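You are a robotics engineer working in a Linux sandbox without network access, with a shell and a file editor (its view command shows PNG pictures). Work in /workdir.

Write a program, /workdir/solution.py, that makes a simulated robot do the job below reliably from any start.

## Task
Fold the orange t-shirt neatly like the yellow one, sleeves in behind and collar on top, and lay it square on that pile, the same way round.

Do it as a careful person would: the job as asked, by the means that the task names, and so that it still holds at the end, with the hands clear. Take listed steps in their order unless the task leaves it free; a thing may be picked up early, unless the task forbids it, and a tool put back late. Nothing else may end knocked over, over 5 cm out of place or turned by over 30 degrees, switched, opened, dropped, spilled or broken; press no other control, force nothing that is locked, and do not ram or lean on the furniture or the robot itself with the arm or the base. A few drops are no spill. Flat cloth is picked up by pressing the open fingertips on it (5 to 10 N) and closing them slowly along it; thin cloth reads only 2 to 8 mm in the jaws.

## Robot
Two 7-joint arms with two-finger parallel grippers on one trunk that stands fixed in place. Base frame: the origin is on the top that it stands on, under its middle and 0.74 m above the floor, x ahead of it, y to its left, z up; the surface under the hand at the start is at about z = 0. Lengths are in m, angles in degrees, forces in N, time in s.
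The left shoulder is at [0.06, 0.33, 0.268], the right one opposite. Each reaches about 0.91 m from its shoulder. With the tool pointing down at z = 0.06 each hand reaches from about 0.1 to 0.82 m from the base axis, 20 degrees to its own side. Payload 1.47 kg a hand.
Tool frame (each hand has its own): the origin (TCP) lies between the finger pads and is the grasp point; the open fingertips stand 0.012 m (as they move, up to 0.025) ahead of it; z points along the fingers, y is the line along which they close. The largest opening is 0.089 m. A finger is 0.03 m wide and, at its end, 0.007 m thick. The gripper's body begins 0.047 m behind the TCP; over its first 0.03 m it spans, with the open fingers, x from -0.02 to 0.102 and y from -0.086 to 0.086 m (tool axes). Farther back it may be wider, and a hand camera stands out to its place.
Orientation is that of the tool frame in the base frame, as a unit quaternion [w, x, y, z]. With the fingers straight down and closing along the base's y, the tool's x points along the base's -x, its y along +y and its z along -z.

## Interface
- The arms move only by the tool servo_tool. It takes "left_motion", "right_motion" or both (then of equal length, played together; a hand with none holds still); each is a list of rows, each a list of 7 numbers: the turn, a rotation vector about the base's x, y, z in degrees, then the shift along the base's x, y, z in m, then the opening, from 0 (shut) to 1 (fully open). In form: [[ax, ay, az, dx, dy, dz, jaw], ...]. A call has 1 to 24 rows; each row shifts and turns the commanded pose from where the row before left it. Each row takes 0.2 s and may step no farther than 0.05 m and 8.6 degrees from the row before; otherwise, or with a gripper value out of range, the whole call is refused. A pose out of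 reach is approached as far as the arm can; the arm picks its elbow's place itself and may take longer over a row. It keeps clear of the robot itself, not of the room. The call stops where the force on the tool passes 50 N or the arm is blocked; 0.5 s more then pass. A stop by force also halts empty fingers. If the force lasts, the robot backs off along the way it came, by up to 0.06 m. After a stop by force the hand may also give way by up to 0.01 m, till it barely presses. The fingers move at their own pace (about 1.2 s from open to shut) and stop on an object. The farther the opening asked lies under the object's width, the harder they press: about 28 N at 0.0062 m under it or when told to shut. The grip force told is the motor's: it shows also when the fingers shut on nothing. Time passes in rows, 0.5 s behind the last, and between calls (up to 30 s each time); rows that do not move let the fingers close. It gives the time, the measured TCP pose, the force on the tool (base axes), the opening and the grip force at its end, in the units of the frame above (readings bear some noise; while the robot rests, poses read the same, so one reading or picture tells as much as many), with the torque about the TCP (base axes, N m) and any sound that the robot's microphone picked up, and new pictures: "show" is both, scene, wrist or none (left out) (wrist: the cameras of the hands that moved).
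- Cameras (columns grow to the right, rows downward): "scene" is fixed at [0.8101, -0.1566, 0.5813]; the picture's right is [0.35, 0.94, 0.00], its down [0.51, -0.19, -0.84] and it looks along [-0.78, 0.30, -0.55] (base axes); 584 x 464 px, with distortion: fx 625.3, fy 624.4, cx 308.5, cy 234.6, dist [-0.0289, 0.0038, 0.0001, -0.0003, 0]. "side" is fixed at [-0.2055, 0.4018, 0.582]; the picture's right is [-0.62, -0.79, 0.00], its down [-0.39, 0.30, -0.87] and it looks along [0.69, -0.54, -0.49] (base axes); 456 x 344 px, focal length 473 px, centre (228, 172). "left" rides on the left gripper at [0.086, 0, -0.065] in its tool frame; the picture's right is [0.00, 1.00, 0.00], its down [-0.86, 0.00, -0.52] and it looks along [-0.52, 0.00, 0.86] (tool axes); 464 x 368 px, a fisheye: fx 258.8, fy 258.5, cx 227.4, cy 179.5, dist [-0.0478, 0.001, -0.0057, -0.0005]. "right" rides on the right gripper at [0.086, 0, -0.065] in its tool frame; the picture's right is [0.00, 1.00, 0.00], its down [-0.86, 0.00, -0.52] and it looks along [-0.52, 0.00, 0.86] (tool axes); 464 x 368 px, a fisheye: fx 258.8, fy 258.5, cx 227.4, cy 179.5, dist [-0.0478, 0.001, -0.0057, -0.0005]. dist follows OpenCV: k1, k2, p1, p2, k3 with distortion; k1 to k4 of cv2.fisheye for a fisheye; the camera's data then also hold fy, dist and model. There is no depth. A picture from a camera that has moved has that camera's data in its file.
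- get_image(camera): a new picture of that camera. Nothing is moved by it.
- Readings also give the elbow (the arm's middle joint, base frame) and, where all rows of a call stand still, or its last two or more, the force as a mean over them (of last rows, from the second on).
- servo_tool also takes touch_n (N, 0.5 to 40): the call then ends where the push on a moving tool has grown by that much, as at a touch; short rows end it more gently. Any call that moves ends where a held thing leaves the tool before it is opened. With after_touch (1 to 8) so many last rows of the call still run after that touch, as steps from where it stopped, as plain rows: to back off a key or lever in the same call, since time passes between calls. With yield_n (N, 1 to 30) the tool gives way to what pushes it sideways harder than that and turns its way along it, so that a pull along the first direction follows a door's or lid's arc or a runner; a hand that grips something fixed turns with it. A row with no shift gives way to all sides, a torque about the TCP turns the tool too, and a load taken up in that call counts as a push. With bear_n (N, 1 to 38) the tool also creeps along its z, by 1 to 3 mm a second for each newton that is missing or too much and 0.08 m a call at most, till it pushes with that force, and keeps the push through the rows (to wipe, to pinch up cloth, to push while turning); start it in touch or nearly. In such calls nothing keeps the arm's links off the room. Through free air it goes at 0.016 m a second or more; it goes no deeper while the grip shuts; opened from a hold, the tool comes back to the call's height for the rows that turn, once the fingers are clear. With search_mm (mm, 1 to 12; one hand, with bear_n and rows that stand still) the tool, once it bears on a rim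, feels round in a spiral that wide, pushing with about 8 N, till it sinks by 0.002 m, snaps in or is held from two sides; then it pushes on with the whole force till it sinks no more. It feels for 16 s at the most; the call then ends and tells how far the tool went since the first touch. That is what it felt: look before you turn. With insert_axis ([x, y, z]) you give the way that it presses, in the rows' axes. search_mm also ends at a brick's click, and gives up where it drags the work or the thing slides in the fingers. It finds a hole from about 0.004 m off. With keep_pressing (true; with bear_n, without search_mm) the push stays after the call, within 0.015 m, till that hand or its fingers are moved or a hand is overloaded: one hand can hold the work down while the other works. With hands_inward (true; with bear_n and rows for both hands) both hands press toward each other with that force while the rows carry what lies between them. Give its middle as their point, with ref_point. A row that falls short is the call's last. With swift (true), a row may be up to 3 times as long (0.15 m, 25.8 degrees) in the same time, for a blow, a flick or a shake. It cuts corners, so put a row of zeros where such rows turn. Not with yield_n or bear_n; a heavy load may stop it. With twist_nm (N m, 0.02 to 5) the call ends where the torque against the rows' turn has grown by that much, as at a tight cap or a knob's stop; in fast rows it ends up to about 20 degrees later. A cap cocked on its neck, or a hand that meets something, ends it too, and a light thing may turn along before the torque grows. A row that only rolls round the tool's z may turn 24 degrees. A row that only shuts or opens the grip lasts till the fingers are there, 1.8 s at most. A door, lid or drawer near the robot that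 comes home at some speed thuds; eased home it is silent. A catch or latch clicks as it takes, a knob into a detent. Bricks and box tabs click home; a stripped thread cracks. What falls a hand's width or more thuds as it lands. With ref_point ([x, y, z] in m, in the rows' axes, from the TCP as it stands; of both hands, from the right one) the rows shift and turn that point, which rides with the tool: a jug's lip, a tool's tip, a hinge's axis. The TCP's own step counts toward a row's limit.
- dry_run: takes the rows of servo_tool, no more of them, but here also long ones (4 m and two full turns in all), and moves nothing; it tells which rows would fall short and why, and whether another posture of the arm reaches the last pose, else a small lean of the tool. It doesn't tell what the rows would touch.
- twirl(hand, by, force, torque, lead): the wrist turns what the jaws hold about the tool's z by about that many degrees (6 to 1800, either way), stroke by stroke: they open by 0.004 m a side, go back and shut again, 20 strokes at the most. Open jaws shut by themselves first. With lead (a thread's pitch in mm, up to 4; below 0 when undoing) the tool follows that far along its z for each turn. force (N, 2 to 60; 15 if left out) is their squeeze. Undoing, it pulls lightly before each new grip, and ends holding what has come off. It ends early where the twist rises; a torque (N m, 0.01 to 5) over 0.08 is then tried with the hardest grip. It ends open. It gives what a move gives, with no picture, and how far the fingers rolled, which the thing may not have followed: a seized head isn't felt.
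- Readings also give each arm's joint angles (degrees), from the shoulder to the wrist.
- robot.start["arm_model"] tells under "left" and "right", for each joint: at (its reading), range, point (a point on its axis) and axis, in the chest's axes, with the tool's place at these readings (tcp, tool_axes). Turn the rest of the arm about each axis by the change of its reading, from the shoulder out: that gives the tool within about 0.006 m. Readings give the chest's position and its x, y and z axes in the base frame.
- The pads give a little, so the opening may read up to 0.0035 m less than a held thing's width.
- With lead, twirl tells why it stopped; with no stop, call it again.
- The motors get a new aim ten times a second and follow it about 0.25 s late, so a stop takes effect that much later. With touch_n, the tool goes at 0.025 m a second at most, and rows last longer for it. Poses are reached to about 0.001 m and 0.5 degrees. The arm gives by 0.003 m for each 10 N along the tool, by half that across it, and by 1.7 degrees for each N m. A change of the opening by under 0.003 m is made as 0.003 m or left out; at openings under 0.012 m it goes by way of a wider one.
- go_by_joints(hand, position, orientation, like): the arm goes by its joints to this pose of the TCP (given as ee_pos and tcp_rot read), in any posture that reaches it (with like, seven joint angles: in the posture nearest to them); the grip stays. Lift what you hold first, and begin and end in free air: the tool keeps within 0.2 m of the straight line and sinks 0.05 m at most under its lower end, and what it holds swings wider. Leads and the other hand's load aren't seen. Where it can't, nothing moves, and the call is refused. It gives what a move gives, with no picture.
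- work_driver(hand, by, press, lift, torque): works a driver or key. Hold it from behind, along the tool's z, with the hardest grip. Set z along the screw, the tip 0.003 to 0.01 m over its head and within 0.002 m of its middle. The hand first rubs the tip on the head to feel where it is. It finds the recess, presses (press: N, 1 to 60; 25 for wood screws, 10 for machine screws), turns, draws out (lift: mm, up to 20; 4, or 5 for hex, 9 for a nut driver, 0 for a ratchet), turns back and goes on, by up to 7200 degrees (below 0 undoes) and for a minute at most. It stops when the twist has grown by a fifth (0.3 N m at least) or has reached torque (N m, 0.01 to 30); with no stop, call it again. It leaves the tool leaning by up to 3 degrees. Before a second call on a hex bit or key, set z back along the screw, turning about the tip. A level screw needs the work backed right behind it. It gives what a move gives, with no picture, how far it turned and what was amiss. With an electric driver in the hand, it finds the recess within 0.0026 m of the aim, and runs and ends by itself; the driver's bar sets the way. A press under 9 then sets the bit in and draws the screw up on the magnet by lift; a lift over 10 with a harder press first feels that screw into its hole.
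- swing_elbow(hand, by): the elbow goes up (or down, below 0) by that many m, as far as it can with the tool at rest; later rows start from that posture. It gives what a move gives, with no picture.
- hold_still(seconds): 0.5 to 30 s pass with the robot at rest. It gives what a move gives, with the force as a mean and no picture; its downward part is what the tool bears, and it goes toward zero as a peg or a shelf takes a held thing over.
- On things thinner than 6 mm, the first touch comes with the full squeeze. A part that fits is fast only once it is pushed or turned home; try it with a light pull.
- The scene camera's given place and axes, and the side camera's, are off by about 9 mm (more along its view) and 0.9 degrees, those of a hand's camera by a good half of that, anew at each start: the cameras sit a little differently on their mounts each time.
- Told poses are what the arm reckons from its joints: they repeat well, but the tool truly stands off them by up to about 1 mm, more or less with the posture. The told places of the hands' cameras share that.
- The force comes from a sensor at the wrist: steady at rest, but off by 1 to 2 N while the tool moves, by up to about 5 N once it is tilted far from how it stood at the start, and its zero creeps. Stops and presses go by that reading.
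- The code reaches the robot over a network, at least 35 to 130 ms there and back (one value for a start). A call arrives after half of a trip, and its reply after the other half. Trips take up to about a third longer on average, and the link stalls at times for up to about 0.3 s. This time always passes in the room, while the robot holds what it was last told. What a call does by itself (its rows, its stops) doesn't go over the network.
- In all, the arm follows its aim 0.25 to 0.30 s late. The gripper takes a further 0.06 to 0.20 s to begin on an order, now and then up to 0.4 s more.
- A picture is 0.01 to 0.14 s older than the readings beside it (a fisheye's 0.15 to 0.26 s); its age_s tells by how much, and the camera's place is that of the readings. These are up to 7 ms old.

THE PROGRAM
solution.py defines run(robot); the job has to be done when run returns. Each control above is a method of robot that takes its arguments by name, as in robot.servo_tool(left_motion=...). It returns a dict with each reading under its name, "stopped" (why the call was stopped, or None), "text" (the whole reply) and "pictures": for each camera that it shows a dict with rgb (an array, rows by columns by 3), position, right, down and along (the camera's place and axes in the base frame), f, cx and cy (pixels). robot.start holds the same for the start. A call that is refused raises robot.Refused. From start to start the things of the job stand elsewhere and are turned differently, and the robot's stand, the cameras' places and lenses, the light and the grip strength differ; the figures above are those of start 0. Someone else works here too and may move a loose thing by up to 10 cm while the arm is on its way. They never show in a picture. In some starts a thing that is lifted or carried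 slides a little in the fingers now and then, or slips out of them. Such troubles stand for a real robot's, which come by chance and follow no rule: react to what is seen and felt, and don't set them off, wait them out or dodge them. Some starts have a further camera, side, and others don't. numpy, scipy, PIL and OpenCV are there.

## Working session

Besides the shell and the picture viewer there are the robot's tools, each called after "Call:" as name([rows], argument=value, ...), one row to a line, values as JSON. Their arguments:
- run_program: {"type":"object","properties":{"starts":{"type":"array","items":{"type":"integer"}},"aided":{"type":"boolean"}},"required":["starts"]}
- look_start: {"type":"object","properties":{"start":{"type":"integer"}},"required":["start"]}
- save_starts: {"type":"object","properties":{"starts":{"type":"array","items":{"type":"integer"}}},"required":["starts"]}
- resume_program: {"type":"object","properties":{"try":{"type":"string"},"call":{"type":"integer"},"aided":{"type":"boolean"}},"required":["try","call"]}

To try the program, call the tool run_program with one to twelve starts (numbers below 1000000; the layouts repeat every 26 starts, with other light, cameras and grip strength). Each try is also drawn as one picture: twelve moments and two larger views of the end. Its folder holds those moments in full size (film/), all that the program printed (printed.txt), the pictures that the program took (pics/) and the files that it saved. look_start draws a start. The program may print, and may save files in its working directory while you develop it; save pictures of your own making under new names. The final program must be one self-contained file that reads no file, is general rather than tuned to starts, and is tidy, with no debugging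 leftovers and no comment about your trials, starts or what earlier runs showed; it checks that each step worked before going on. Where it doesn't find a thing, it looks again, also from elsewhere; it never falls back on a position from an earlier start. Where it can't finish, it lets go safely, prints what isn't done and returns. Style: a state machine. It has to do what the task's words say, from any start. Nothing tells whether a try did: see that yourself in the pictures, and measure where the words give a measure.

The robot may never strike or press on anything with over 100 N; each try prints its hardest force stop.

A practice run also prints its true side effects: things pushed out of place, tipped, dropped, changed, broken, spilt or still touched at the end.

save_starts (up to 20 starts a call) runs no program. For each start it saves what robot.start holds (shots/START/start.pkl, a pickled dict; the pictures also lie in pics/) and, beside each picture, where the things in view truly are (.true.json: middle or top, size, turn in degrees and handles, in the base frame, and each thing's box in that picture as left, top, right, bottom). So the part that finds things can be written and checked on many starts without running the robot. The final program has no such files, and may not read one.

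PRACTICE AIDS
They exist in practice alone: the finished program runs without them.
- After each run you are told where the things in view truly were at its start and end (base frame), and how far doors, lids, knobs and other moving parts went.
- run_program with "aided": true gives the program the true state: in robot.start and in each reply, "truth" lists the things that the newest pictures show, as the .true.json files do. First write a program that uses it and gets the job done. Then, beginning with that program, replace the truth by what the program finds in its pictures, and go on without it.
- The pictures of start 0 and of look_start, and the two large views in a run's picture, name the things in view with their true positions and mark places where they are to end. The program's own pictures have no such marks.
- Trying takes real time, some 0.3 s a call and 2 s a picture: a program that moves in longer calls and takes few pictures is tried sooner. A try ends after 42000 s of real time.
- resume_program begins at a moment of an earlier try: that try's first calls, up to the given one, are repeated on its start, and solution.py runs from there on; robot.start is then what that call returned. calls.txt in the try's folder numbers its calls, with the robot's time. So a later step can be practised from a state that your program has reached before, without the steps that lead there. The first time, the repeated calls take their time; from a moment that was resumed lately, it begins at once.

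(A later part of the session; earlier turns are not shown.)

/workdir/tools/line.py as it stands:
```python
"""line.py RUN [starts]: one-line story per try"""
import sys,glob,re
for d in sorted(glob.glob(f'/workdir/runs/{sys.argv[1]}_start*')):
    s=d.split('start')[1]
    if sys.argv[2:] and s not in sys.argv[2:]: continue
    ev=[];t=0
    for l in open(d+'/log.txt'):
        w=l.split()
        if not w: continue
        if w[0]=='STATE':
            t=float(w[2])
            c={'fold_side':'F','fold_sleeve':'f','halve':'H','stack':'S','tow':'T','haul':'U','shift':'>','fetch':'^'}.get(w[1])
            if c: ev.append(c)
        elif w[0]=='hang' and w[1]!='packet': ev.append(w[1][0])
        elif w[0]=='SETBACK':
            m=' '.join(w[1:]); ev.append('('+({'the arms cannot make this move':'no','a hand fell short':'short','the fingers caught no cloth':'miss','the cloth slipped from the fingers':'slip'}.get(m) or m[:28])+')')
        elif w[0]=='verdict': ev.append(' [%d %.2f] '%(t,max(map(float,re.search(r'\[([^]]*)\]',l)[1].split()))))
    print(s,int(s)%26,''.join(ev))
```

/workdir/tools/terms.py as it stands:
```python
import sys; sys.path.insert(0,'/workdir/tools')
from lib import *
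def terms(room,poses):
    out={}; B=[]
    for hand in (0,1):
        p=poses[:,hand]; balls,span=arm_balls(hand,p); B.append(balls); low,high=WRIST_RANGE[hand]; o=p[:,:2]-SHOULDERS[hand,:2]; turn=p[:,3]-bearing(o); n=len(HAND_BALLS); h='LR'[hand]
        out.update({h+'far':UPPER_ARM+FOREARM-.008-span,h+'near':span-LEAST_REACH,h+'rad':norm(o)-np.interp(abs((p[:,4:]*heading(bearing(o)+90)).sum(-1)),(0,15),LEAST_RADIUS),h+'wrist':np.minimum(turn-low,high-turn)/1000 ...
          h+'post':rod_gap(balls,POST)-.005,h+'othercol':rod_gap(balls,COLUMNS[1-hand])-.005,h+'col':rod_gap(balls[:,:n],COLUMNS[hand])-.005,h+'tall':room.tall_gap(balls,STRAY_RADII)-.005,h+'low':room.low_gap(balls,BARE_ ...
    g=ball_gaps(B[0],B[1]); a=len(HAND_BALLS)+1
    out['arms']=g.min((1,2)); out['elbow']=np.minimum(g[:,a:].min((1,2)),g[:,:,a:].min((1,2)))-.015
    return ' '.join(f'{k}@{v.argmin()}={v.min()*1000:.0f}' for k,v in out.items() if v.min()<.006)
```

```bash
cd /workdir; cat src/3_arms.py src/7_eyes.py
```

```text
# ------------------------------------------------------------------------------- moving the arms

TIP = 0.025  # from the tool's origin to the ends of the fingers
FULL_OPENING = 0.089
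EMPTY, THICKEST = 0.0009, 0.022  # jaws that hold cloth read between these
BENT_ELBOW = 80.0  # a fourth joint that is well clear of straight
PARKED_JOINTS = (-32, 0, 118, 0, 94)  # the second to the sixth, with the elbow straight above the arm


class Arms:
    """Both arms. A leg is an array of poses, rows by hands by 6; a path is a list of legs."""

    def __init__(self, robot):
        self.robot, self.room = robot, Room()
        self.random = np.random.default_rng(3)
        self.read(robot.start)
        self.jaws = np.minimum(self.widths / FULL_OPENING, 1.0)

    def read(self, reply):
        poses = []
        for hand, name in enumerate(HANDS):
            place = np.array(reply[name + "_ee_pos"], float)
            turned = Rotation.from_quat(np.roll(reply[name + "_tcp_rot"], -1))
            along = turned.apply([0, 0, 1])
            tilt = unit(along[:2]) * np.degrees(np.arctan2(norm(along[:2]), -along[2]))
            yaw = bearing((attitude([0, 0, 0, 0, *tilt]).inv() * turned).apply([1, 0, 0])[0] * [1, -1, 1])
            wrist = (1 - 2 * hand) * reply[name + "_joint angles"][-1]
            yaw = wrap(yaw, bearing(place[:2] - SHOULDERS[hand, :2]) + 180 + wrist)
            poses.append([*place, yaw, *tilt])
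        self.poses, self.time = np.array(poses), reply["time_s"]
        self.widths = np.array([reply[name + "_grip_width"] for name in HANDS])
        self.pushes = np.array([reply[name + "_contact_force"][2] for name in HANDS])
        self.elbows = np.array([reply[name + "_elbow"] for name in HANDS])
        self.joints = np.array([reply[name + "_joint angles"] for name in HANDS], float)
        self.reading = reply  #DEV

    def steps(self, path, stride, turn, pace=lambda leg: 1.0):
        """The path cut into even steps, beginning where the hands are, and shortened by the pace along each leg."""
        cut = [self.poses]
        for leg in path:
            leg = np.concatenate([[cut[-1]], leg])
            change = np.diff(leg, axis=0)
            effort = np.maximum(norm(change[..., :3]) / stride, (abs(change[..., 3]) + norm(change[..., 4:])) / turn)
            done = np.r_[0, np.cumsum(effort.max(1) / pace(leg) + 1e-9)]
            marks = np.linspace(0, done[-1], int(done[-1]) + 2)[1:]
            cut.extend(np.stack([np.interp(marks, done, c) for c in leg.reshape(-1, 12).T], 1).reshape(-1, 2, 6))
        return np.array(cut)

    @staticmethod
    def motions(hands, poses, jaws):
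        motions = {}
        for hand in hands:
            turned = attitude(poses[:, hand])
            motions[HANDS[hand] + "_motion"] = np.c_[(turned[1:] * turned[:-1].inv()).as_rotvec(degrees=True),
                                                     np.diff(poses[:, hand, :3], axis=0), jaws[:, hand]].tolist()
        return motions

    def send(self, hands, poses, jaws, **options):
        """Play the rows; tell why they stopped, or None."""
        for first in range(0, len(jaws), 24):
            rows = slice(first, first + 24)
            reply = self.robot.servo_tool(**self.motions(hands, poses[first:first + 25], jaws[rows]), **options)
            self.jaws[list(hands)] = jaws[rows][-1, list(hands)]
            self.read(reply)
            log_move(self, hands, poses[first:first + 25][-1], options)  #DEV
            if reply["stopped"] or not self.at(poses[first:first + 25][-1]):
                return reply["stopped"]
        return None

    def move(self, path, jaw=None, hands=None, stride=0.045, swift=False, **options):
        """Move along the path, slowly where there is little room. The jaws open wider only once the hands are apart."""
        def pace(leg):
            about, apart = leeway(self.room, leg)
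            gaps = np.minimum(about, apart + 0.01) if swift else about
            return np.minimum(np.interp(np.minimum(gaps[1:], gaps[:-1]), (0.02, 0.11), (0.022, 0.1)) / stride, 1)

        poses = self.steps(path, stride, 24 if swift else 8, pace)
        if hands is None:
            hands = [hand for hand in (0, 1) if np.ptp(poses[:, hand] * [1, 1, 1, .002, .002, .002], 0).max() > 0.002]
        if not len(hands):
            return None
        jaws = np.tile(self.jaws if jaw is None else np.broadcast_to(jaw, 2), (len(poses) - 1, 1))
        cramped = np.cumprod(np.minimum(*leeway(self.room, poses[:-2])) < 0.05).sum() if len(poses) > 2 else 0
        jaws[:cramped] = np.minimum(jaws[0], np.maximum(self.jaws, 0.55))
        return self.send(hands, poses, jaws, **options, **({"swift": True} if swift else {}))

    def follow(self, path, **options):
        """Move, and make sure that the hands got to the end."""
        stopped = self.move(path, **options)
        if stopped or not self.at(path[-1][-1]):
            raise Setback(stopped or "a hand fell short")

    def at(self, poses):
        return norm(self.poses[:, :3] - poses[:, :3]).max() < 0.02

    def grip(self, hands, openings, **options):
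        return self.send(hands, np.repeat(self.poses[None], len(openings) + 1, 0),
                         np.repeat(np.array(openings, float)[:, None], 2, 1), **options)

    def rise(self, z):
        high = self.poses.copy()
        high[:, 2] = np.maximum(high[:, 2], z)
        self.move([high[None]])

    def in_reach(self, path):
        """Ask the robot whether it could follow the path."""
        for stride in (0.12, 0.2, 0.35, 1.0):
            poses = self.steps(path, stride, stride * 250)
            if len(poses) <= 25:
                break
        poses = poses[:25]
        hands = [hand for hand in (0, 1) if np.ptp(poses[:, hand], 0).max() > 0] or [0]
        try:
            reply = self.robot.dry_run(**self.motions(hands, poses, np.full((len(poses) - 1, 2), 0.4)))
        except self.robot.Refused:
            log("dry refused", __import__("sys").exc_info()[1])  #DEV
            return True
        log("dry", reply["text"]) if "fall short" in reply["text"] else None  #DEV
        return "fall short" not in reply["text"]

    @staticmethod
    def swing(start, end, height):
        """A path that lifts the hands, swings them round their shoulders and lowers them."""
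        moving = [hand for hand in (0, 1) if abs(start[hand] - end[hand]).max() > 1e-6]
        legs = [np.repeat(poses[None], count, 0) for poses, count in ((start, 5), (start, 15), (end, 5))]
        for hand in moving:
            a, b = start[hand], end[hand]
            outs = np.array([a[:2], b[:2]]) - SHOULDERS[hand, :2]
            round_way = SHOULDERS[hand, :2] + between(*norm(outs), 15)[:, None] * heading(between(*bearing(outs), 15))
            rest = between(a[2:], b[2:], 15)
            over = stance(hand, round_way, np.maximum(rest[:, 0], height), rest[:, 1], rest[:, 2:])
            for leg, poses in zip(legs, (between(a, over[0], 5), over, between(over[-1], b, 5))):
                leg[:, hand] = poses
        return [leg for leg in legs if np.ptp(leg, 0).max() > 1e-3]

    def routes(self, end):
        """Ways for the empty hands to these poses, the least awkward first."""
        room, start = self.room, self.poses
        ways = [[start, end], [start, np.array([end[0], start[1]]), end], [start, np.array([start[0], end[1]]), end]]
        for hand in (0, 1):
            one, two = start.copy(), end.copy()
            one[hand] = two[hand] = parking(room, hand)[0]
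            ways += [[start, one, two, end], [start, one, end]]
        found = {}
        for way, height in itertools.product(ways, (0.16, 0.36)):
            path = [leg for a, b in zip(way, way[1:]) for leg in self.swing(a, b, height)] or [end[None]]
            cost = strain(room, np.concatenate(path))
            freed = np.argmax(cost < BLOCKED)
            if freed <= 8 and cost[:freed + 1].max() < cost[0] + 5 and cost[freed:].max() < BLOCKED:
                found[round(cost[freed:].max() + cost[freed:].mean() + 0.15 * len(path), 3)] = path
        return [found[cost] for cost in sorted(found)]

    def part(self):
        """Draw each hand some way up and toward its own side, by whichever way is free."""
        for hand in np.argsort(self.poses[:, 1] * (1, -1)):
            ends = np.repeat(self.poses[None], 300, 0)
            ends[:, hand] += self.random.normal((0, 0, 0.06, 0, 0, 0), (0.07, 0.07, 0.07, 25, 14, 14), (len(ends), 6))
            ends[:, hand, 2] = np.maximum(ends[:, hand, 2], max(min(self.poses[hand, 2], 0.25), 0.12))
            burdens = burden(self.room, between(self.poses[None], ends, 7))
            costs = burdens[-1] + burdens.mean(0) + 100 * norm(ends[:, hand, :3] - parking(self.room, hand)[0, :3])
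            costs[burdens.max(0) >= np.maximum(burdens[0] + 2, BLOCKED)] = np.inf
            ends = ends[np.argsort(costs)[:min(np.isfinite(costs).sum(), 6)]]
            if not any(self.in_reach([end[None]]) and not self.move([end[None]], stride=0.025) for end in ends):
                self.bend(hand)

    def bend(self, hand):
        """Draw an arm back by its joints if it is stretched so straight that the servo would bend it the wrong way."""
        lack = BENT_ELBOW - self.joints[hand, 3]
        if lack > 35:
            x, y, z, yaw, *tilt = self.poses[hand]
            xy = (x, y) + 0.06 * unit(SHOULDERS[hand, :2] - (x, y))
            self.set_joints(hand, stance(hand, xy, z + 0.05, yaw, np.array(tilt))[0],
                            self.joints[hand] + lack * np.array([0, -0.55, 0, 1, 0, -0.45, 0]))

    def travel(self, end, jaw=None):
        """Bring the empty hands to these poses."""
        if strain(self.room, end[None])[0] >= BLOCKED:
            raise Setback("no room for the hands there")
        for _ in range(5):
            path = next(filter(self.in_reach, self.routes(end)[:4]), None)
            if path is not None:
                self.move([part for leg in path for part in (leg, leg[-1:])], jaw, (0, 1), stride=0.1, swift=True)
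                if self.at(end):
                    return
            log("part")  #DEV
            self.part()
        raise Setback("no free way for the hands")

    def get_ready(self, poses, most_turn, most_stray):
        """If a wrist has far to turn for these poses or an elbow has strayed, park the arms and set their joints."""
        turns = np.clip(wrist_turns(poses), 20, 340)
        elbows = [arm_balls(hand, self.poses[[hand]])[0][0, -2] for hand in (0, 1)]

        def amiss():
            return (abs(turns - wrist_turns(self.poses)) > most_turn) | (abs(self.joints[:, 2]) > 100)

        if not (amiss() | (norm(self.elbows - elbows) > most_stray)).any():
            return
        parked = np.array([parking(self.room, hand)[0] for hand in (0, 1)])
        bearings = bearing(parked[:, :2] - SHOULDERS[:, :2])
        parked[:, 3] = bearings + np.clip(wrist_turns(self.poses), 40, 320)
        self.travel(parked)
        parked[:, 3] = bearings + turns
        for hand, side in enumerate((1, -1)):
            if amiss()[hand] or norm(self.elbows[hand] - arm_balls(hand, parked[[hand]])[0][0, -2]) > most_stray:
                self.set_joints(hand, parked[hand], [-side * bearings[hand], *PARKED_JOINTS, side * (turns[hand] - 180)])

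    def set_joints(self, hand, pose, like):
        """Bring one arm by its joints to a pose, in a posture like these joint angles, if it can get there."""
        try:
            self.read(self.robot.go_by_joints(hand=HANDS[hand], position=pose[:3].tolist(), like=np.array(like).tolist(),
                                              orientation=np.roll(attitude(pose).as_quat()[0], 1).tolist()))
            log_move(self, [hand], np.array([pose, pose]), ["joints"])  #DEV
        except self.robot.Refused:
            log("joints refused", __import__("sys").exc_info()[1])  #DEV
            return


def wrist_turns(poses):
    return poses[:, 3] - bearing(poses[:, :2] - SHOULDERS[:, :2])


def parking(room, hand):
    """Poses that keep a hand out of the way, the easiest first."""
    side = 1 - 2 * hand
    angles = side * np.array([35.0, 55.0, 15.0, 75.0])
    poses = stance(hand, SHOULDERS[hand, :2] + 0.3 * heading(angles), 0.4, angles + 180)
    cost = arm_strain(room, hand, poses)[0] + 0.01 * np.arange(len(poses))
    return poses[np.argsort(cost)]


# ------------------------------------------------------------------------------ going to look

STATIONS = ((0.36, 0.16), (0.42, 0.45))  # of the left camera; the right one stands opposite
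FAR_STATIONS = ((0.62, 0.2), (0.2, 0.7))


class Eyes:
    """The hands' cameras, and the map of the room that they give."""

    def __init__(self, arms):
        self.arms, self.room = arms, arms.room
        self.trims = np.zeros((2, 2))

    def view(self, hand):
        reply = self.arms.robot.get_image(camera=HANDS[hand])
        return View(reply["pictures"][HANDS[hand]], self.trims[hand])

    def go_to(self, poses):
        self.arms.get_ready(poses, 100, 0.25)
        self.arms.travel(poses, jaw=1.0)

    def survey(self, known_pile=None):
        """Map the room, from farther out too if the shirt or the pile does not show."""
        views = []
        for stations in (STATIONS, FAR_STATIONS):
            for x, y in stations:
                poses = np.array([eye_pose(hand, np.array([x, side * y])) for hand, side in enumerate((1, -1))])
                self.go_to(poses)
                views += [self.view(hand) for hand in (0, 1)]
            self.room = self.arms.room = Room(views, known_pile, self.room)
            keep("room", room_image(self.room)) if x > 0.4 else 0  #DEV
            if self.room.shirt.any() and self.room.pile.any():
                return
        raise Setback("the shirt or the pile is not to be seen")

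    def look(self, hand, xy, turn=180.0):
        options = np.array([[eye_pose(hand, xy, turn), aside][::1 - 2 * hand] for aside in parking(self.room, 1 - hand)])
        self.go_to(options[np.argmin(strain(self.room, options).round())])
        return self.view(hand)

    def looks(self, xy):
        """Views of a place from above, the best first."""
        hands = np.argsort(abs(norm(xy - SHOULDERS[:, :2]) - 0.48))
        for turn, hand in itertools.product((180.0, 110.0, 250.0), hands):
            try:
                yield self.look(int(hand), xy, turn)
            except Setback:
                continue

    def calibrate(self, xy):
        """Trim each camera by turning it over an easy spot from which it sees this place."""
        grid = Grid(xy - 0.45, xy + 0.45, 0.004)
        known = self.room.grid.read(self.room.allowed.astype(float), grid.xy) > 0.99
        turns = (90.0, 180.0, 270.0)
        for hand in (0, 1):
            def awkwardness(spot):
                poses = np.array([eye_pose(hand, spot, turn) for turn in turns])
                return arm_strain(self.room, hand, poses)[0].max() + 20 * norm(spot - xy)

            spot = min(SHOULDERS[hand, :2] + 0.46 * heading(np.arange(-60, 61, 6)), key=awkwardness)
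            self.trims[hand] = camera_trim([self.look(hand, spot, turn) for turn in turns], grid, known)
        log("trims", self.trims.ravel())  #DEV

    def outline(self, xy, z, mask_of, least_area):
        """The outline of a thing round xy at this height, from as many views as it takes to see it whole."""
        grid = Grid(xy - 0.42, xy + 0.42, 0.002)
        allowed = self.room.grid.read(self.room.allowed.astype(float), grid.xy) > 0.5
        colours = None
        for view in self.looks(xy):
            first = view if colours is None else first  #DEV
            seen = view.from_above(grid, z)
            colours = colours.completed(seen) if colours else seen
            mask = mask_of(grid, colours, allowed)
            if mask.sum() * grid.cell ** 2 > least_area and colours.seen[grid.grown(mask, 0.008)].all():
                shape = Outline(grid, mask, colours)
                shape.view, shape.z = first, z  #DEV
                return shape
        raise Setback("a shirt does not show whole")

    def shirt(self, xy, z=0.005):
        shape = self.outline(xy, z, shirt_mask, 0.008)
        return shape if norm(shape.middle - xy) < 0.07 else self.outline(shape.middle, z, shirt_mask, 0.008)

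    def pile(self, top):
        """The pile. Its collar is at the end where the neck makes a notch in the yellow shirt's outline."""
        shape = self.outline(self.room.middle(self.room.pile), top - 0.011, yellow_mask, 0.02)
        longest = np.linalg.svd(shape.cells - shape.middle, full_matrices=False)[2][0]
        box = Box(shape, bearing(longest), 25)
        along = in_frame(box.frame, shape.notches())[1]
        ends = [(along < 0.03).sum(), (along > box.length - 0.03).sum()]
        if ends[0] > ends[1]:
            box = Box(shape, box.frame[2] + 180, 2)
        keep("pile", shape_image(shape, box=box))  #DEV
        log("pile", box.middle, wrap(box.frame[2]), box.width, box.length, "z", top, "ends", np.array(ends), "fill", box.fill, box.proud)  #DEV
        return Pile(box, top)
```

```bash
cd /workdir; cat src/4_sight.py
```

```text
# ---------------------------------------------------------------------------------------- seeing

EYE_HEIGHT = 0.58
EYE_PITCH = 17.0  # at this lean the part of the picture that the fingers leave free looks straight down
EYE_PLACE = np.array([0.086, 0.0, -0.065])
FINGER_OUTLINE = np.array([[0.2, 0.11], [0.56, 0.11], [0.9, 0.6], [0.9, 0.9], [0.0, 0.9], [0.0, 0.55], [0.22, 0.55]])


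def eye_pose(hand, xy, turn=180.0, height=EYE_HEIGHT):
    """The pose that holds the hand's camera over a point, or as near to it as the arm allows."""
    out = xy - SHOULDERS[hand, :2]
    yaw = bearing(out) + turn
    pose = np.array([0, 0, 0, yaw, *(-EYE_PITCH * heading(yaw))])
    eye = SHOULDERS[hand, :2] + unit(out) * np.clip(norm(out), 0.36, 0.64)
    place = np.r_[eye, height] - attitude(pose).apply(EYE_PLACE)[0]
    return stance(hand, place[:2], place[2], yaw, pose[4:])[0]


class View:
    """A picture from a hand's camera, with its colours taken relative to the table's."""

    def __init__(self, picture, trim=(0.0, 0.0)):
        self.picture = picture
        self.eye = np.array(picture["position"], float)
        self.axes = self.trimmed_axes(trim)

        rgb = np.log(cv2.GaussianBlur(picture["rgb"].astype(np.float32), (0, 0), 0.7) + 8)
        rows, columns = np.indices(rgb.shape[:2])
        radius = np.hypot(columns - picture["cx"], rows - picture["cy"]) / picture["f"]
        clear = (radius < 0.95).astype(np.uint8)
        for side in (1, -1):
            corners = FINGER_OUTLINE * [side, 1] * picture["f"] + [picture["cx"], picture["cy"]]
            cv2.fillPoly(clear, [corners.astype(np.int32)], 0)
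        colour = rgb[..., :2] - rgb[..., 1:]
        warmth = colour.sum(-1)
        low, high = np.percentile(warmth[(clear > 0) & (radius < 0.7)], (8, 30))
        table = np.median(colour[(clear > 0) & (warmth >= low) & (warmth <= high)], 0)
        self.layers = np.dstack([colour - table, clear]).astype(np.float32)

    def trimmed_axes(self, trim):
        told = np.array([self.picture[name] for name in ("right", "down", "along")], float)
        return Rotation.from_rotvec([*trim, 0], degrees=True).as_matrix() @ told

    def pixels(self, points):
        x, y, z = np.moveaxis((points - self.eye) @ self.axes.T, -1, 0)
        off_axis = np.hypot(x, y) + 1e-9
        angle = np.minimum(np.arctan2(off_axis, z), 1.5)
        scale = angle * np.polyval([*self.picture["dist"][3::-1], 1], angle ** 2) / off_axis
        return (self.picture["cx"] + self.picture["f"] * x * scale, self.picture["cy"] + self.picture["fy"] * y * scale)

    def from_above(self, grid, z):
        """What the picture shows of the cells of a level plane."""
        columns, rows = self.pixels(np.dstack([grid.xy, np.full(grid.xy.shape[:2], z)]))
        return Colours(cv2.remap(self.layers, columns.astype(np.float32), rows.astype(np.float32), cv2.INTER_LINEAR))


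class Colours:
    """Masks from the logarithms of red over green and of green over blue, which are 0 on the table."""

    def __init__(self, layers):
        self.layers = layers
        red, green, clear = np.moveaxis(layers, -1, 0)
        self.warmth = warmth = red + green
        self.seen = clear > 0.99
        self.table = self.seen & (abs(warmth) < 0.2) & (abs(red) < 0.17) & (abs(green) < 0.12)
        self.orange = self.seen & (warmth > 0.85) & (red > 0.4 * warmth) & (red < 0.68 * warmth)
        self.yellow = self.seen & (warmth > 0.62) & (red > 0.17 * warmth) & (red < 0.35 * warmth)
        self.green = self.seen & (green > 0.25) & (red < 0.3 * green - 0.02)
        self.warm = self.seen & (warmth > 0.58) & (red > 0.36 * warmth)

    def completed(self, other):
        return Colours(np.where(self.seen[..., None], self.layers, other.layers))


def camera_trim(views, grid, known):
    """The small turn of a camera at which its pictures, taken as it turned on the spot, agree best."""
    shared = known & grid.grown(np.all([view.from_above(grid, 0.015).seen for view in views], 0), -0.03)

    def mismatch(trim):
        maps = []
        for view in views:
            view.axes = view.trimmed_axes(trim)
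            maps.append(cv2.GaussianBlur(np.clip(view.from_above(grid, 0.015).warmth, 0.35, 0.8), (0, 0), 1.5)[shared])
        return np.var(maps, 0).sum()

    found = optimize.minimize(mismatch, np.zeros(2), method="Nelder-Mead",
                              options={"initial_simplex": [[0, 0], [0.6, 0], [0, 0.6]], "xatol": 0.02, "fatol": 1.0})
    return found.x if norm(found.x) < 3 else np.zeros(2)


def largest(mask, weights=None):
    labels, count = ndimage.label(mask)
    if not count:
        return mask
    sizes = ndimage.sum(mask if weights is None else weights, labels, range(1, count + 1))
    return (labels == 1 + np.argmax(sizes)) & (sizes.max() > 0)


def shirt_mask(grid, colours, allowed):
    """The cells of the orange shirt, its print included."""
    core = grid.opened(colours.orange & allowed, 0.004)
    cloth = grid.opened(colours.warm & allowed, 0.006) | core | (colours.green & allowed)
    cloth = grid.grown(grid.grown(cloth, 0.003), -0.002)
    cloth = ndimage.binary_fill_holes(largest(cloth, core))
    rim = grid.grown(cloth, 0.006) & (colours.warm | colours.green)
    return grid.opened(ndimage.binary_fill_holes(grid.grown(cloth, -0.003) | rim), 0.003)


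def yellow_mask(grid, colours, allowed):
    return grid.grown(ndimage.binary_fill_holes(largest(grid.opened(colours.yellow & allowed, 0.004))), 0.002)


class Room:
    """A map of the table: where it is free, where tall things stand, where the shirt and the pile lie."""

    TALL = 0.28  # what is not table, shirt or pile is taken to be this tall, unless the table shows through there
    VOXEL = 0.01
    grid = Grid((-0.1, -0.9), (0.95, 0.9), 0.005)

    def __init__(self, views=(), known_pile=None, before=None):
        grid, heights = self.grid, np.arange(0, 0.6, self.VOXEL)
        self.pile_top, self.pile_covered = known_pile.top if known_pile else 0.05, False
        self.tall = self.low = self.bare = self.floor = np.zeros(grid.xy.shape[:2], np.float32)
        self.shirt = self.pile = self.allowed = np.zeros(grid.xy.shape[:2], bool)
        self.solid, self.space = False, np.clip(heights - self.TALL, 0, 1)[None, None]
        if not views:
            return
        level = [view.from_above(grid, 0.0) for view in views]
        raised = [view.from_above(grid, 0.02) for view in views]
        free = grid.opened(np.any([c.table for c in level], 0), 0.008)
        free &= largest(free | (before.bare > 0.01) if before else free, free)  # the shirt may cut the table in two
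        top = np.zeros(free.shape, np.uint8)
        if free.any():
            cv2.fillConvexPoly(top, cv2.convexHull(np.argwhere(free)[:, ::-1].astype(np.int32)), 1)
        inner = grid.grown(top > 0, -0.01) & ~grid.grown(free, -0.01)

        def agreed(masks):
            return inner & (np.sum(masks, 0) >= np.maximum(0.45 * np.sum([c.seen for c in raised], 0), 1))

        robot = np.min([norm(grid.xy - place) for place in (*SHOULDERS[:, :2], (0, 0))], 0) - 0.065
        self.shirt = ndimage.binary_fill_holes(largest(grid.opened(
            agreed([c.orange | c.green for c in raised]), 0.008), agreed([c.orange for c in raised])))
        self.pile = ndimage.binary_fill_holes(largest(grid.opened(agreed([c.yellow for c in raised]), 0.008)))
        if known_pile:
            outside = known_pile.outside(grid.xy)
            if outside[self.shirt].min(initial=1) < 0.005 and outside[self.pile].max(initial=0) < 0.035:
                self.pile, self.pile_covered = outside < 0, True
            elif (grid.grown(self.shirt, 0.02) & self.pile).any() and self.pile.sum() < 0.7 * (outside < 0).sum():
                self.pile, self.pile_covered = self.pile | (outside < 0), True  # it has been moved, and may be anywhere between
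        near_pile = grid.grown(self.pile, 0.045) & ~free & ~self.shirt
        near_shirt = grid.grown(self.shirt, 0.025) & ~near_pile
        other = grid.opened(~(free | near_pile | near_shirt | self.shirt), 0.007) | (robot < 0)
        self.allowed = grid.grown(top > 0, 0.01) & ~grid.grown(other, -0.01)
        things = grid.opened(other & (robot > 0.07) & (grid.xy[..., 0] > 0.1), 0.007)
        self.solid = self.carved(things, views, [free & c.table | near_shirt & c.orange for c in level])
        if before:  # what the shirt has come to hide still stands there
            hidden = grid.opened(before.tall < 0, 0.02) & ~free & ~grid.grown(self.pile, 0.02)
            self.solid |= before.solid & self.carved(hidden, views, [free & c.table for c in level])
            things |= hidden
        margin = np.interp(heights, (0.04, 0.12), (0.005, 0.018))
        self.space = (ndimage.distance_transform_edt(~self.solid) * self.VOXEL - margin).astype(np.float32)
        self.tall, self.bare = grid.distance(things), grid.distance(other | things)
        self.low = grid.distance(self.pile | grid.opened(near_pile, 0.007))
        self.floor = np.minimum(self.bare, self.low)

    def add_pile(self, pile):
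        self.pile_top, self.low = pile.top, np.minimum(self.low, pile.outside(self.grid.xy) - 0.004).astype(np.float32)

    def carved(self, footprint, views, grounds):
        """The space over a footprint that may be filled, as no view sees the ground through it."""
        places, grounds = self.grid.xy[::2, ::2], [self.grid.grown(ground, -0.005).astype(np.float32) for ground in grounds]
        solid = np.zeros((*places.shape[:2], round(0.6 / self.VOXEL)), bool)
        for layer in range(round(self.TALL / self.VOXEL), -1, -1):
            passed = [self.grid.read(ground, view.eye[:2] + (places - view.eye[:2]) / max(1 - layer * self.VOXEL / view.eye[2], 0.1))
                      for view, ground in zip(views, grounds)]
            solid[..., layer] = solid[..., layer + 1] | footprint[::2, ::2] & (np.max(passed, 0) < 0.9)
        return solid

    def tall_gap(self, balls, radii):
        index = np.moveaxis(balls - np.r_[self.grid.low, 0], -1, 0) / self.VOXEL
        return (ndimage.map_coordinates(self.space, index, order=1, mode="nearest") - radii).min(-1)

    def low_gap(self, balls, radii):
        over_table = (balls[..., 2] - radii)[..., 1:].min(-1) - 0.008  # the first ball is the fingertips
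        balls, radii = balls[..., :len(HAND_BALLS), :], radii[:len(HAND_BALLS)]
        aside = np.maximum(self.grid.read(self.low, balls[..., :2]), 0)
        return np.minimum((np.hypot(aside, np.maximum(balls[..., 2] - self.pile_top, 0)) - radii).min(-1), over_table)

    def height(self, places):
        """How high the ground may be under the fingers at these places."""
        return self.pile_top * (self.grid.read(self.low, np.atleast_2d(places)).min(-1) < 0.03)

    def on_brink(self, places):
        """Whether fingers at any of these places might bear on the pile's edge."""
        return (abs(self.grid.read(self.low, np.atleast_2d(places))) < 0.022).any()

    def middle(self, mask):
        return self.grid.xy[mask].mean(0)
```

```bash
cd /workdir; python tools/line.py 032; python tools/line.py 031; cat /tmp/b255.py; cat /tmp/bh.py; ls tools runs | head -80
```

```text
246 12 thFFHS [414 1.14] tehhehFFHS [1006 1.19] tehFFHS [1385 0.91] 
247 13 thhFFfHS [565 0.98] 
248 14 teh(stopped in row 8 (left hand))thhFfFte(slip)te(stopped in row 21 (left hand)tehhshhFfFHS [1554 1.08] 
250 16 tehhFFH(miss)H(slip)HteeehhFFHS [988 1.11] tehhhshFFHS [1543 0.90] 
252 18 t(stopped in row 3 (right hand)tehhFFHS [729 1.08] tehh(slip)(no)^tshFF(miss)Ffteee(miss)eteeeteFFfHS [2444 0.95] 
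255 21 tehFFHSTS(no)STS(the arms cannot bring the fo)STS(a shirt does not show whole)S(a shirt does not show whole)teehFf(miss)f(miss)fFHteeeteeeteetee(stopped in row 6 (left hand))tehh(no)>hhs(slip)t
256 22 thsehh(no)>FfFH(no)H(no)tee(no)(no)^t(slip)teeeteh(miss)hhhee(miss)ehhFFfHS(stopped in row 18 (right han)S(the arms cannot bring the fo)S(the arms cannot bring the fo)
257 23 thFFHS [356 0.52] 
258 24 tehFFHS [430 0.67] 
259 25 tehFFHS [417 0.71] 
264 4 thFFHSU [426 1.73] (no)(no)^tehFFHSU [962 2.04] (no)(a shirt does not show whole)(a shirt does not show whole)(no)(a shirt does not show whole)^tehFFHSU [1639 2.54] (no)(a shirt does not show whole)(a shirt does not show whole)teshFFH(miss)HSU [2344 2.36] 
270 10 thhFFHS [457 1.20] tehFFHSteeehFFHS [1353 1.11] teehhsFFf(no)teeehshFFHS [2511 1.87] 
234 0 thFFHS [372 0.74] 
235 1 t(stopped in row 17 (right han)teeees(miss)s(stopped in row 3 (right hand)esehFfFHSTS [1180 1.37] teeshhFfFHSTS [1855 0.89] 
236 2 thFFHS [368 1.30] tehFFHS [711 0.90] 
237 3 teeeh(miss)hFFHS [650 0.71] 
238 4 thFFHSU(no)tehFFH(slip)HteeehFFHSU [1248 2.00] (no)(no)^tehFFHSU [1838 3.00] (no)te(no free way for the hands)(no free way for the hands)(no free way for the hands)(no free way for the hands)(no free way for the hands)(no free way for the hands)(no free way for the hands)(no free way for the hands)(no free way for the hands)(no free way for the hands)(no free way for the hands)(no free way for the hands)(no free way for the hands)
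239 5 tehhFFHS [549 0.97] 
240 6 thFFHS [439 1.50] tehFFHS [799 1.80] teehFFfHS [1333 0.89] 
241 7 tehhFFHS [493 0.80] 
242 8 thFFHS [369 0.76] 
243 9 thFFHS [365 0.49] 
244 10 thF(no)hFFHSU [543 2.08] (a shirt does not show whole)(a shirt does not show whole)(a shirt does not show whole)(a shirt does not show whole)(a shirt does not show whole)(a shirt does not show whole)(a shirt does not show whole)(a shirt does not show whole)(a shirt does not show whole)(a shirt does not show whole)(a shirt does not show whole)(a shirt does not show whole)(a shirt does not show whole)
245 11 thhF(miss)FFHS [511 1.35] t(short)tet(short)eeteehhteteeheeehhh(slip)teh(short)hFFHS [2681 0.55] 
import sys; sys.path.insert(0,'/workdir/tools')
from decide import *
from terms import terms
r,p=room_from(sorted(glob.glob('/workdir/runs/032_start255/s*_look.pkl'))[0]); P=Planner(r,p); H=Hands(None,NS(room=r))
print('pile',p.frame); print('direct',P.direct.round()); print('landings',P.landings.round()); print(CLOSE_HOLDS)
for fr in ([0.391,0.208,12.7],[0.295,0.027,61.7],[0.129,-0.085,56.7]):
    fr=np.array(fr); print('packet',fr,P.packet_cost(fr[None]))
    picks=np.array([least_cost(r,[[pair_stance(pair_on(fr[None], side * CORNER_HALF, PACKET_INSET, LAY_Z), turns, 1.0)]],(1.,),PACKET_CARE)[0] for side,turns in CLOSE_HOLDS]); print(' picks',picks.round())
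    for name,costs,frame,top in [('direct',P.direct,p.frame,p.top)]+[('berth',c,f,0.) for c,f in sorted(P.berths,key=lambda b:(b[0]+picks).min())[:3]]:
        for k in np.argsort(costs+picks)[:2]:
            if (costs+picks)[k]>150: continue
            side,turns=CLOSE_HOLDS[k]; half=.07
            course = landing(frame, top, -side, half)
            pick, over = (pair_on(fr, side * half, *place) for place in ((PACKET_INSET, PINCH_Z + 0.006), (0.09, course[0, 2])))
            pl=H.hanging(0,pick,over,course,turns); path,w=eased_path(r,pl[1],pl[2],care=PACKET_CARE)
            print('  ',name,frame,CLOSE_HOLDS[k],round(costs[k]),round(picks[k]),'bear',round(pick[3]),round(course[0,3]),'->',round(w),'leg',len(path)-1,terms(r,path[-1]))
import sys,glob; sys.path.insert(0,'/workdir/tools')
from lib import *
from pics import load
from sheet import sheet
ims=[];L=[]; g=Grid((-.5,-.8),(.3,.8),.005); seen=set()
for d in sorted(glob.glob('/workdir/runs/03[12]_start*'),key=lambda d:int(d[-3:])%26):
    k=int(d[-3:])%26
    if k in seen: continue
    seen.add(k)
    F=sorted([f for f in glob.glob(d+'/pics/*.json') if '/000_' not in f],key=lambda f:int(f.split('/')[-1].split('_')[0]))
    V=[View(load(f)) for f in F[:14]]
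    free4=g.opened(np.any([v.from_above(g,0.).table for v in V[:4]],0),.008); free=g.opened(np.any([v.from_above(g,0.).table for v in V],0),.008)
    im=np.median([rgb_above(v,g,0.) for v in V[4:10]],0).astype(np.uint8)
    im[free]=(160,255,160); im[free4]=230
    for s in SHOULDERS: cv2.circle(im,tuple(int(x) for x in ((s[:2]-g.low)/g.cell)[::-1]),int(.38/g.cell),(0,0,255))
    cv2.putText(im,str(k),(3,150),0,.6,(0,0,0),2); ims.append(im[:,4:-4])
while len(ims)%5: ims.append(ims[0]*0)
cv2.imwrite('/workdir/view/a.png',np.vstack([np.hstack(ims[i:i+5]) for i in range(0,len(ims),5)]))
runs:
003_start0
004_start0
004_start23
004_start24
005_start0
005_start1
005_start10
005_start11
005_start2
005_start3
005_start4
005_start5
005_start6
005_start7
005_start8
005_start9
006_start12
006_start13
006_start14
006_start15
006_start16
006_start17
006_start18
006_start19
006_start20
006_start21
006_start22
007_start0
007_start16
007_start2
007_start23
007_start3
007_start4
007_start7
007_start8
007_start9
008_start4
009_start4
010_start4
011_start4
012_start4
013_start4
014_start4
015_start0
016_start0
016_start10
016_start13
016_start16
016_start17
016_start2
016_start23
016_start3
016_start6
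016_start7
016_start8
016_start9
017_start0
017_start10
017_start13
017_start16
017_start17
017_start2
017_start23
017_start3
017_start6
017_start7
017_start8
017_start9
018_start7
019_start0
019_start10
019_start12
019_start13
019_start16
019_start2
019_start20
019_start3
019_start6
019_start7
```

```bash
cd /workdir; cat src/0_dev.py | sed -n 1,40p; cat tools/elbows.py; grep -n "" runs/032_start252/log.txt | awk 'NR>=48 && NR<=75' | cut -c1-260
```

```text
def log(*a):
    with open("log.txt", "a") as f, np.printoptions(precision=3, suppress=True, linewidth=250):
        print(*[round(float(x), 3) if isinstance(x, (float, np.floating)) else x for x in a], file=f)


def log_move(arms, hands, aim, options):
    r = arms.reading
    log("  mv t=%.0f" % r["time_s"], r["stopped"] or "", *options, *[
        "| %s %s f%s w%.1f e%s j%s%s" % (HANDS[h][0], np.r_[arms.poses[h, :3] * 1000, arms.poses[h, 3:]].round().astype(int).tolist(),
                               np.round(r[HANDS[h] + "_contact_force"]).astype(int).tolist(), arms.widths[h] * 1000,
                               (arms.elbows[h] * 100).round().astype(int).tolist(), np.round(r[HANDS[h] + "_joint angles"]).astype(int).tolist(),
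                               " SHORT %.0f" % (1000 * norm(aim[h, :3] - arms.poses[h, :3])) if norm(aim[h, :3] - arms.poses[h, :3]) > 0.01 else "")
        for h in hands])


def rgb_above(view, grid, z):
    c, r = view.pixels(np.dstack([grid.xy, np.full(grid.xy.shape[:2], z)]))
    return cv2.remap(np.ascontiguousarray(view.picture["rgb"][..., ::-1]), c.astype(np.float32), r.astype(np.float32), cv2.INTER_CUBIC)


def room_image(room):
    im = np.full((*room.tall.shape, 3), 225, np.uint8)
    im[room.floor < 0] = 170
    im[room.tall < 0] = (110, 60, 60)
    im[room.low < 0] = (200, 255, 255)
    im[room.pile] = (0, 220, 220)
    im[room.shirt] = (0, 120, 255)
    return im


def stash(name, shape, **more):
    import pickle
    pickle.dump(dict(picture=shape.view.picture, axes=shape.view.axes, z=shape.z, low=shape.grid.low, mask=np.packbits(shape.mask), size=shape.mask.shape, **more), open("s%02d_%s.pkl" % (keep.__defaults__[0][0], name), "wb"))


def keep(name, im, n=[0]):
    n[0] += 1
    cv2.imwrite("k%02d_%s.png" % (n[0], name), im)
import sys,glob,re,numpy as np
def moves(d):
    st=''
    for i,l in enumerate(open(d+'/log.txt')):
        if l.startswith('STATE'): st=l.split()[1]
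        if l.startswith('  mv'):
            t=int(re.search(r't=(\d+)',l)[1])
            for m in re.finditer(r'\| ([lr]) (\[[^]]*\]) f(\[[^]]*\]) w(\S+) e(\[[^]]*\]) j(\[[^]]*\])',l):
                yield i+1,t,st,m[1],eval(m[2]),eval(m[3]),float(m[4]),eval(m[5]),eval(m[6]),l.split('|')[0][10:]
if __name__=='__main__':
  for d in sorted(glob.glob(f'/workdir/runs/{sys.argv[1]}_start*')):
    M=list(moves(d)); low=[m for m in M if m[7][2]<int(sys.argv[2]) and m[7][0]<int(sys.argv[3])]
    print(d[-3:],len(M),len(low))
    for m in low[:int(sys.argv[4])]: print('    ',*m[:5],'w',m[6],'e',m[7],'j',m[8],m[9][:40])
48:  mv t=133  | l [407, -33, 439, 15, -9, -8] f[-1, 0, 0] w3.2 e[15, 27, 55] j[26, 11, 17, 70, 9, 101, -120] | r [180, -98, 439, 195, 6, 4] f[0, 0, 0] w5.5 e[-12, -12, 39] j[-44, -75, 26, 112, 43, 131, -20]
49:  mv t=138 stopped in row 17 (right hand): the force on the tool changed by as much as was asked; the commanded pose now lies on the row's line, as far along as the tool got touch_n | l [442, -23, 438, 15, -9, -8] f[-3, -1, 0] w3.2 e[17, 26, 54] j[25, 16, 1
50:  mv t=138  | l [439, -23, 439, 15, -9, -8] f[-2, 0, -1] w3.2 e[17, 26, 54] j[25, 16, 16, 63, 8, 103, -123] | r [148, -109, 439, 195, 6, 4] f[1, 0, 0] w5.5 e[-14, -14, 38] j[-40, -78, 22, 113, 41, 133, -19]
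51:taut 0.148
52:  mv t=140 stopped in row 3 (right hand): the arm was blocked (upper arm on something outside); the commanded pose is now the measured one | l [439, -32, 393, 15, -8, -9] f[-1, -1, -4] w3.2 e[15, 27, 54] j[24, 12, 16, 77, 9, 92, -124] SHORT 493 | r [154, -1
53:SETBACK stopped in row 3 (right hand): the arm was blocked (upper arm on something outside); the commanded pose is now the measured one 
54:  mv t=154  touch_n | l [439, -32, 106, 15, -8, -10] f[-1, 0, 0] w3.2 e[19, 26, 53] j[24, 20, 17, 115, 9, 46, -131] | r [155, -113, 101, 195, 5, 3] f[1, 0, 0] w5.5 e[-11, -43, 49] j[40, -50, 39, 174, 34, 49, 30]
55:  mv t=155  | l [439, -32, 106, 15, -8, -10] f[0, 0, 0] w35.1 e[19, 26, 53] j[24, 20, 17, 115, 9, 46, -131] | r [154, -113, 101, 195, 5, 3] f[0, 0, 0] w35.7 e[-11, -43, 49] j[40, -50, 39, 174, 34, 49, 31]
56:  mv t=156  | l [438, -31, 139, 15, -8, -10] f[0, 0, 0] w35.1 e[17, 26, 54] j[23, 16, 18, 113, 9, 51, -131] | r [154, -114, 140, 195, 5, 3] f[0, 0, 0] w35.7 e[-13, -45, 46] j[39, -57, 34, 171, 30, 59, 31]
57:STATE inspect 156.3
58:  mv t=160  swift | l [306, 502, 400, 94, 0, 0] f[0, 0, 0] w35.1 e[-6, 32, 54] j[-13, -33, -14, 118, -8, 95, -112] | r [305, -503, 400, 93, 0, 0] f[0, 0, 0] w35.7 e[-6, -30, 54] j[-18, -33, -12, 118, -6, 95, 59]
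59:  mv t=163  joints | l [306, 502, 400, 215, 0, 0] f[0, 0, 0] w35.1 e[-3, 26, 54] j[-36, -32, 1, 118, 0, 94, 0]
60:  mv t=165  swift | l [317, 184, 493, 151, 11, -6] f[0, 0, 0] w88.7 e[-9, 29, 52] j[-9, -40, 18, 107, 17, 100, -18] | r [318, -184, 493, 209, 11, 6] f[0, 0, 0] w88.4 e[-6, -38, 54] j[23, -36, 3, 108, 3, 96, -3]
61:  mv t=167  swift | l [361, 431, 492, 198, 16, 5] f[1, 0, 0] w88.7 e[-6, 26, 53] j[-29, -37, 5, 110, 5, 90, -5] | r [360, -430, 493, 162, 16, -5] f[0, 0, 0] w88.4 e[-8, -35, 53] j[3, -38, -11, 110, -10, 91, 10]
62:  pic 6 room
63:  mv t=171  swift | l [305, 501, 400, 215, 0, 0] f[0, 0, 0] w88.7 e[-3, 27, 54] j[-35, -32, 0, 118, 0, 94, 0] | r [336, 64, 493, 235, 10, 14] f[0, 0, 0] w88.4 e[6, -31, 56] j[33, -8, 20, 87, 4, 84, -3]
64:  pic 7 pile
65:pile [0.372 0.119] -168.408 0.179 0.212 z 0.039 ends [99  0] fill 0.991 [0.009 0.004 0.003 0.003]
66:  mv t=174  swift | l [263, -31, 493, 120, 8, -15] f[0, 0, 0] w88.7 e[-4, 30, 55] j[3, -28, 37, 97, 23, 90, -18] | r [306, -501, 399, 145, 0, 0] f[0, 0, 0] w88.4 e[-7, -33, 54] j[-6, -35, -18, 118, -10, 96, 13]
67:  pic 8 look
68:fit [  0.431   0.086 201.864] [0.996 0.98 ] 0.221 0.246 [0. 0.] print False [0.2 0.  0.  0.  0.4 0.  0.8 0. ] foldcost 300.0
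69:STATE spread 174.0
70:choose [[95, 2], [97, 1]]
71:  mv t=178  swift | l [306, 502, 399, 215, 0, 0] f[0, 0, 0] w88.7 e[-3, 26, 54] j[-36, -32, 0, 118, 0, 94, 0] | r [305, -502, 400, 145, 0, 0] f[0, 0, 0] w88.4 e[-7, -33, 54] j[-6, -35, -18, 118, -10, 96, 12]
72:  mv t=180  joints | l [306, 502, 400, 273, 0, 0] f[0, 0, 0] w88.7 e[-3, 27, 54] j[-35, -32, 0, 118, 0, 94, 58]
73:  mv t=182  joints | r [306, -503, 400, 89, 0, 0] f[0, 0, 0] w88.4 e[-3, -27, 54] j[-34, -32, 0, 118, 0, 94, 56]
74:hang tips pick [ 0.466 -0.044  0.126 -0.138] start [ 0.294 -0.067  0.4   15.     0.125] end [ 0.388 -0.415  0.04  15.     0.125] (1, 1)
75:  mv t=186  swift | l [466, -45, 80, 196, 0, 0] f[0, 0, 0] w35.7 e[24, 26, 50] j[12, 31, 34, 107, -22, 49, 73] | r [125, -138, 82, 196, -17, -5] f[0, 0, 0] w36.0 e[-11, -34, 51] j[17, -41, 47, 167, 43, 67, 12]
```

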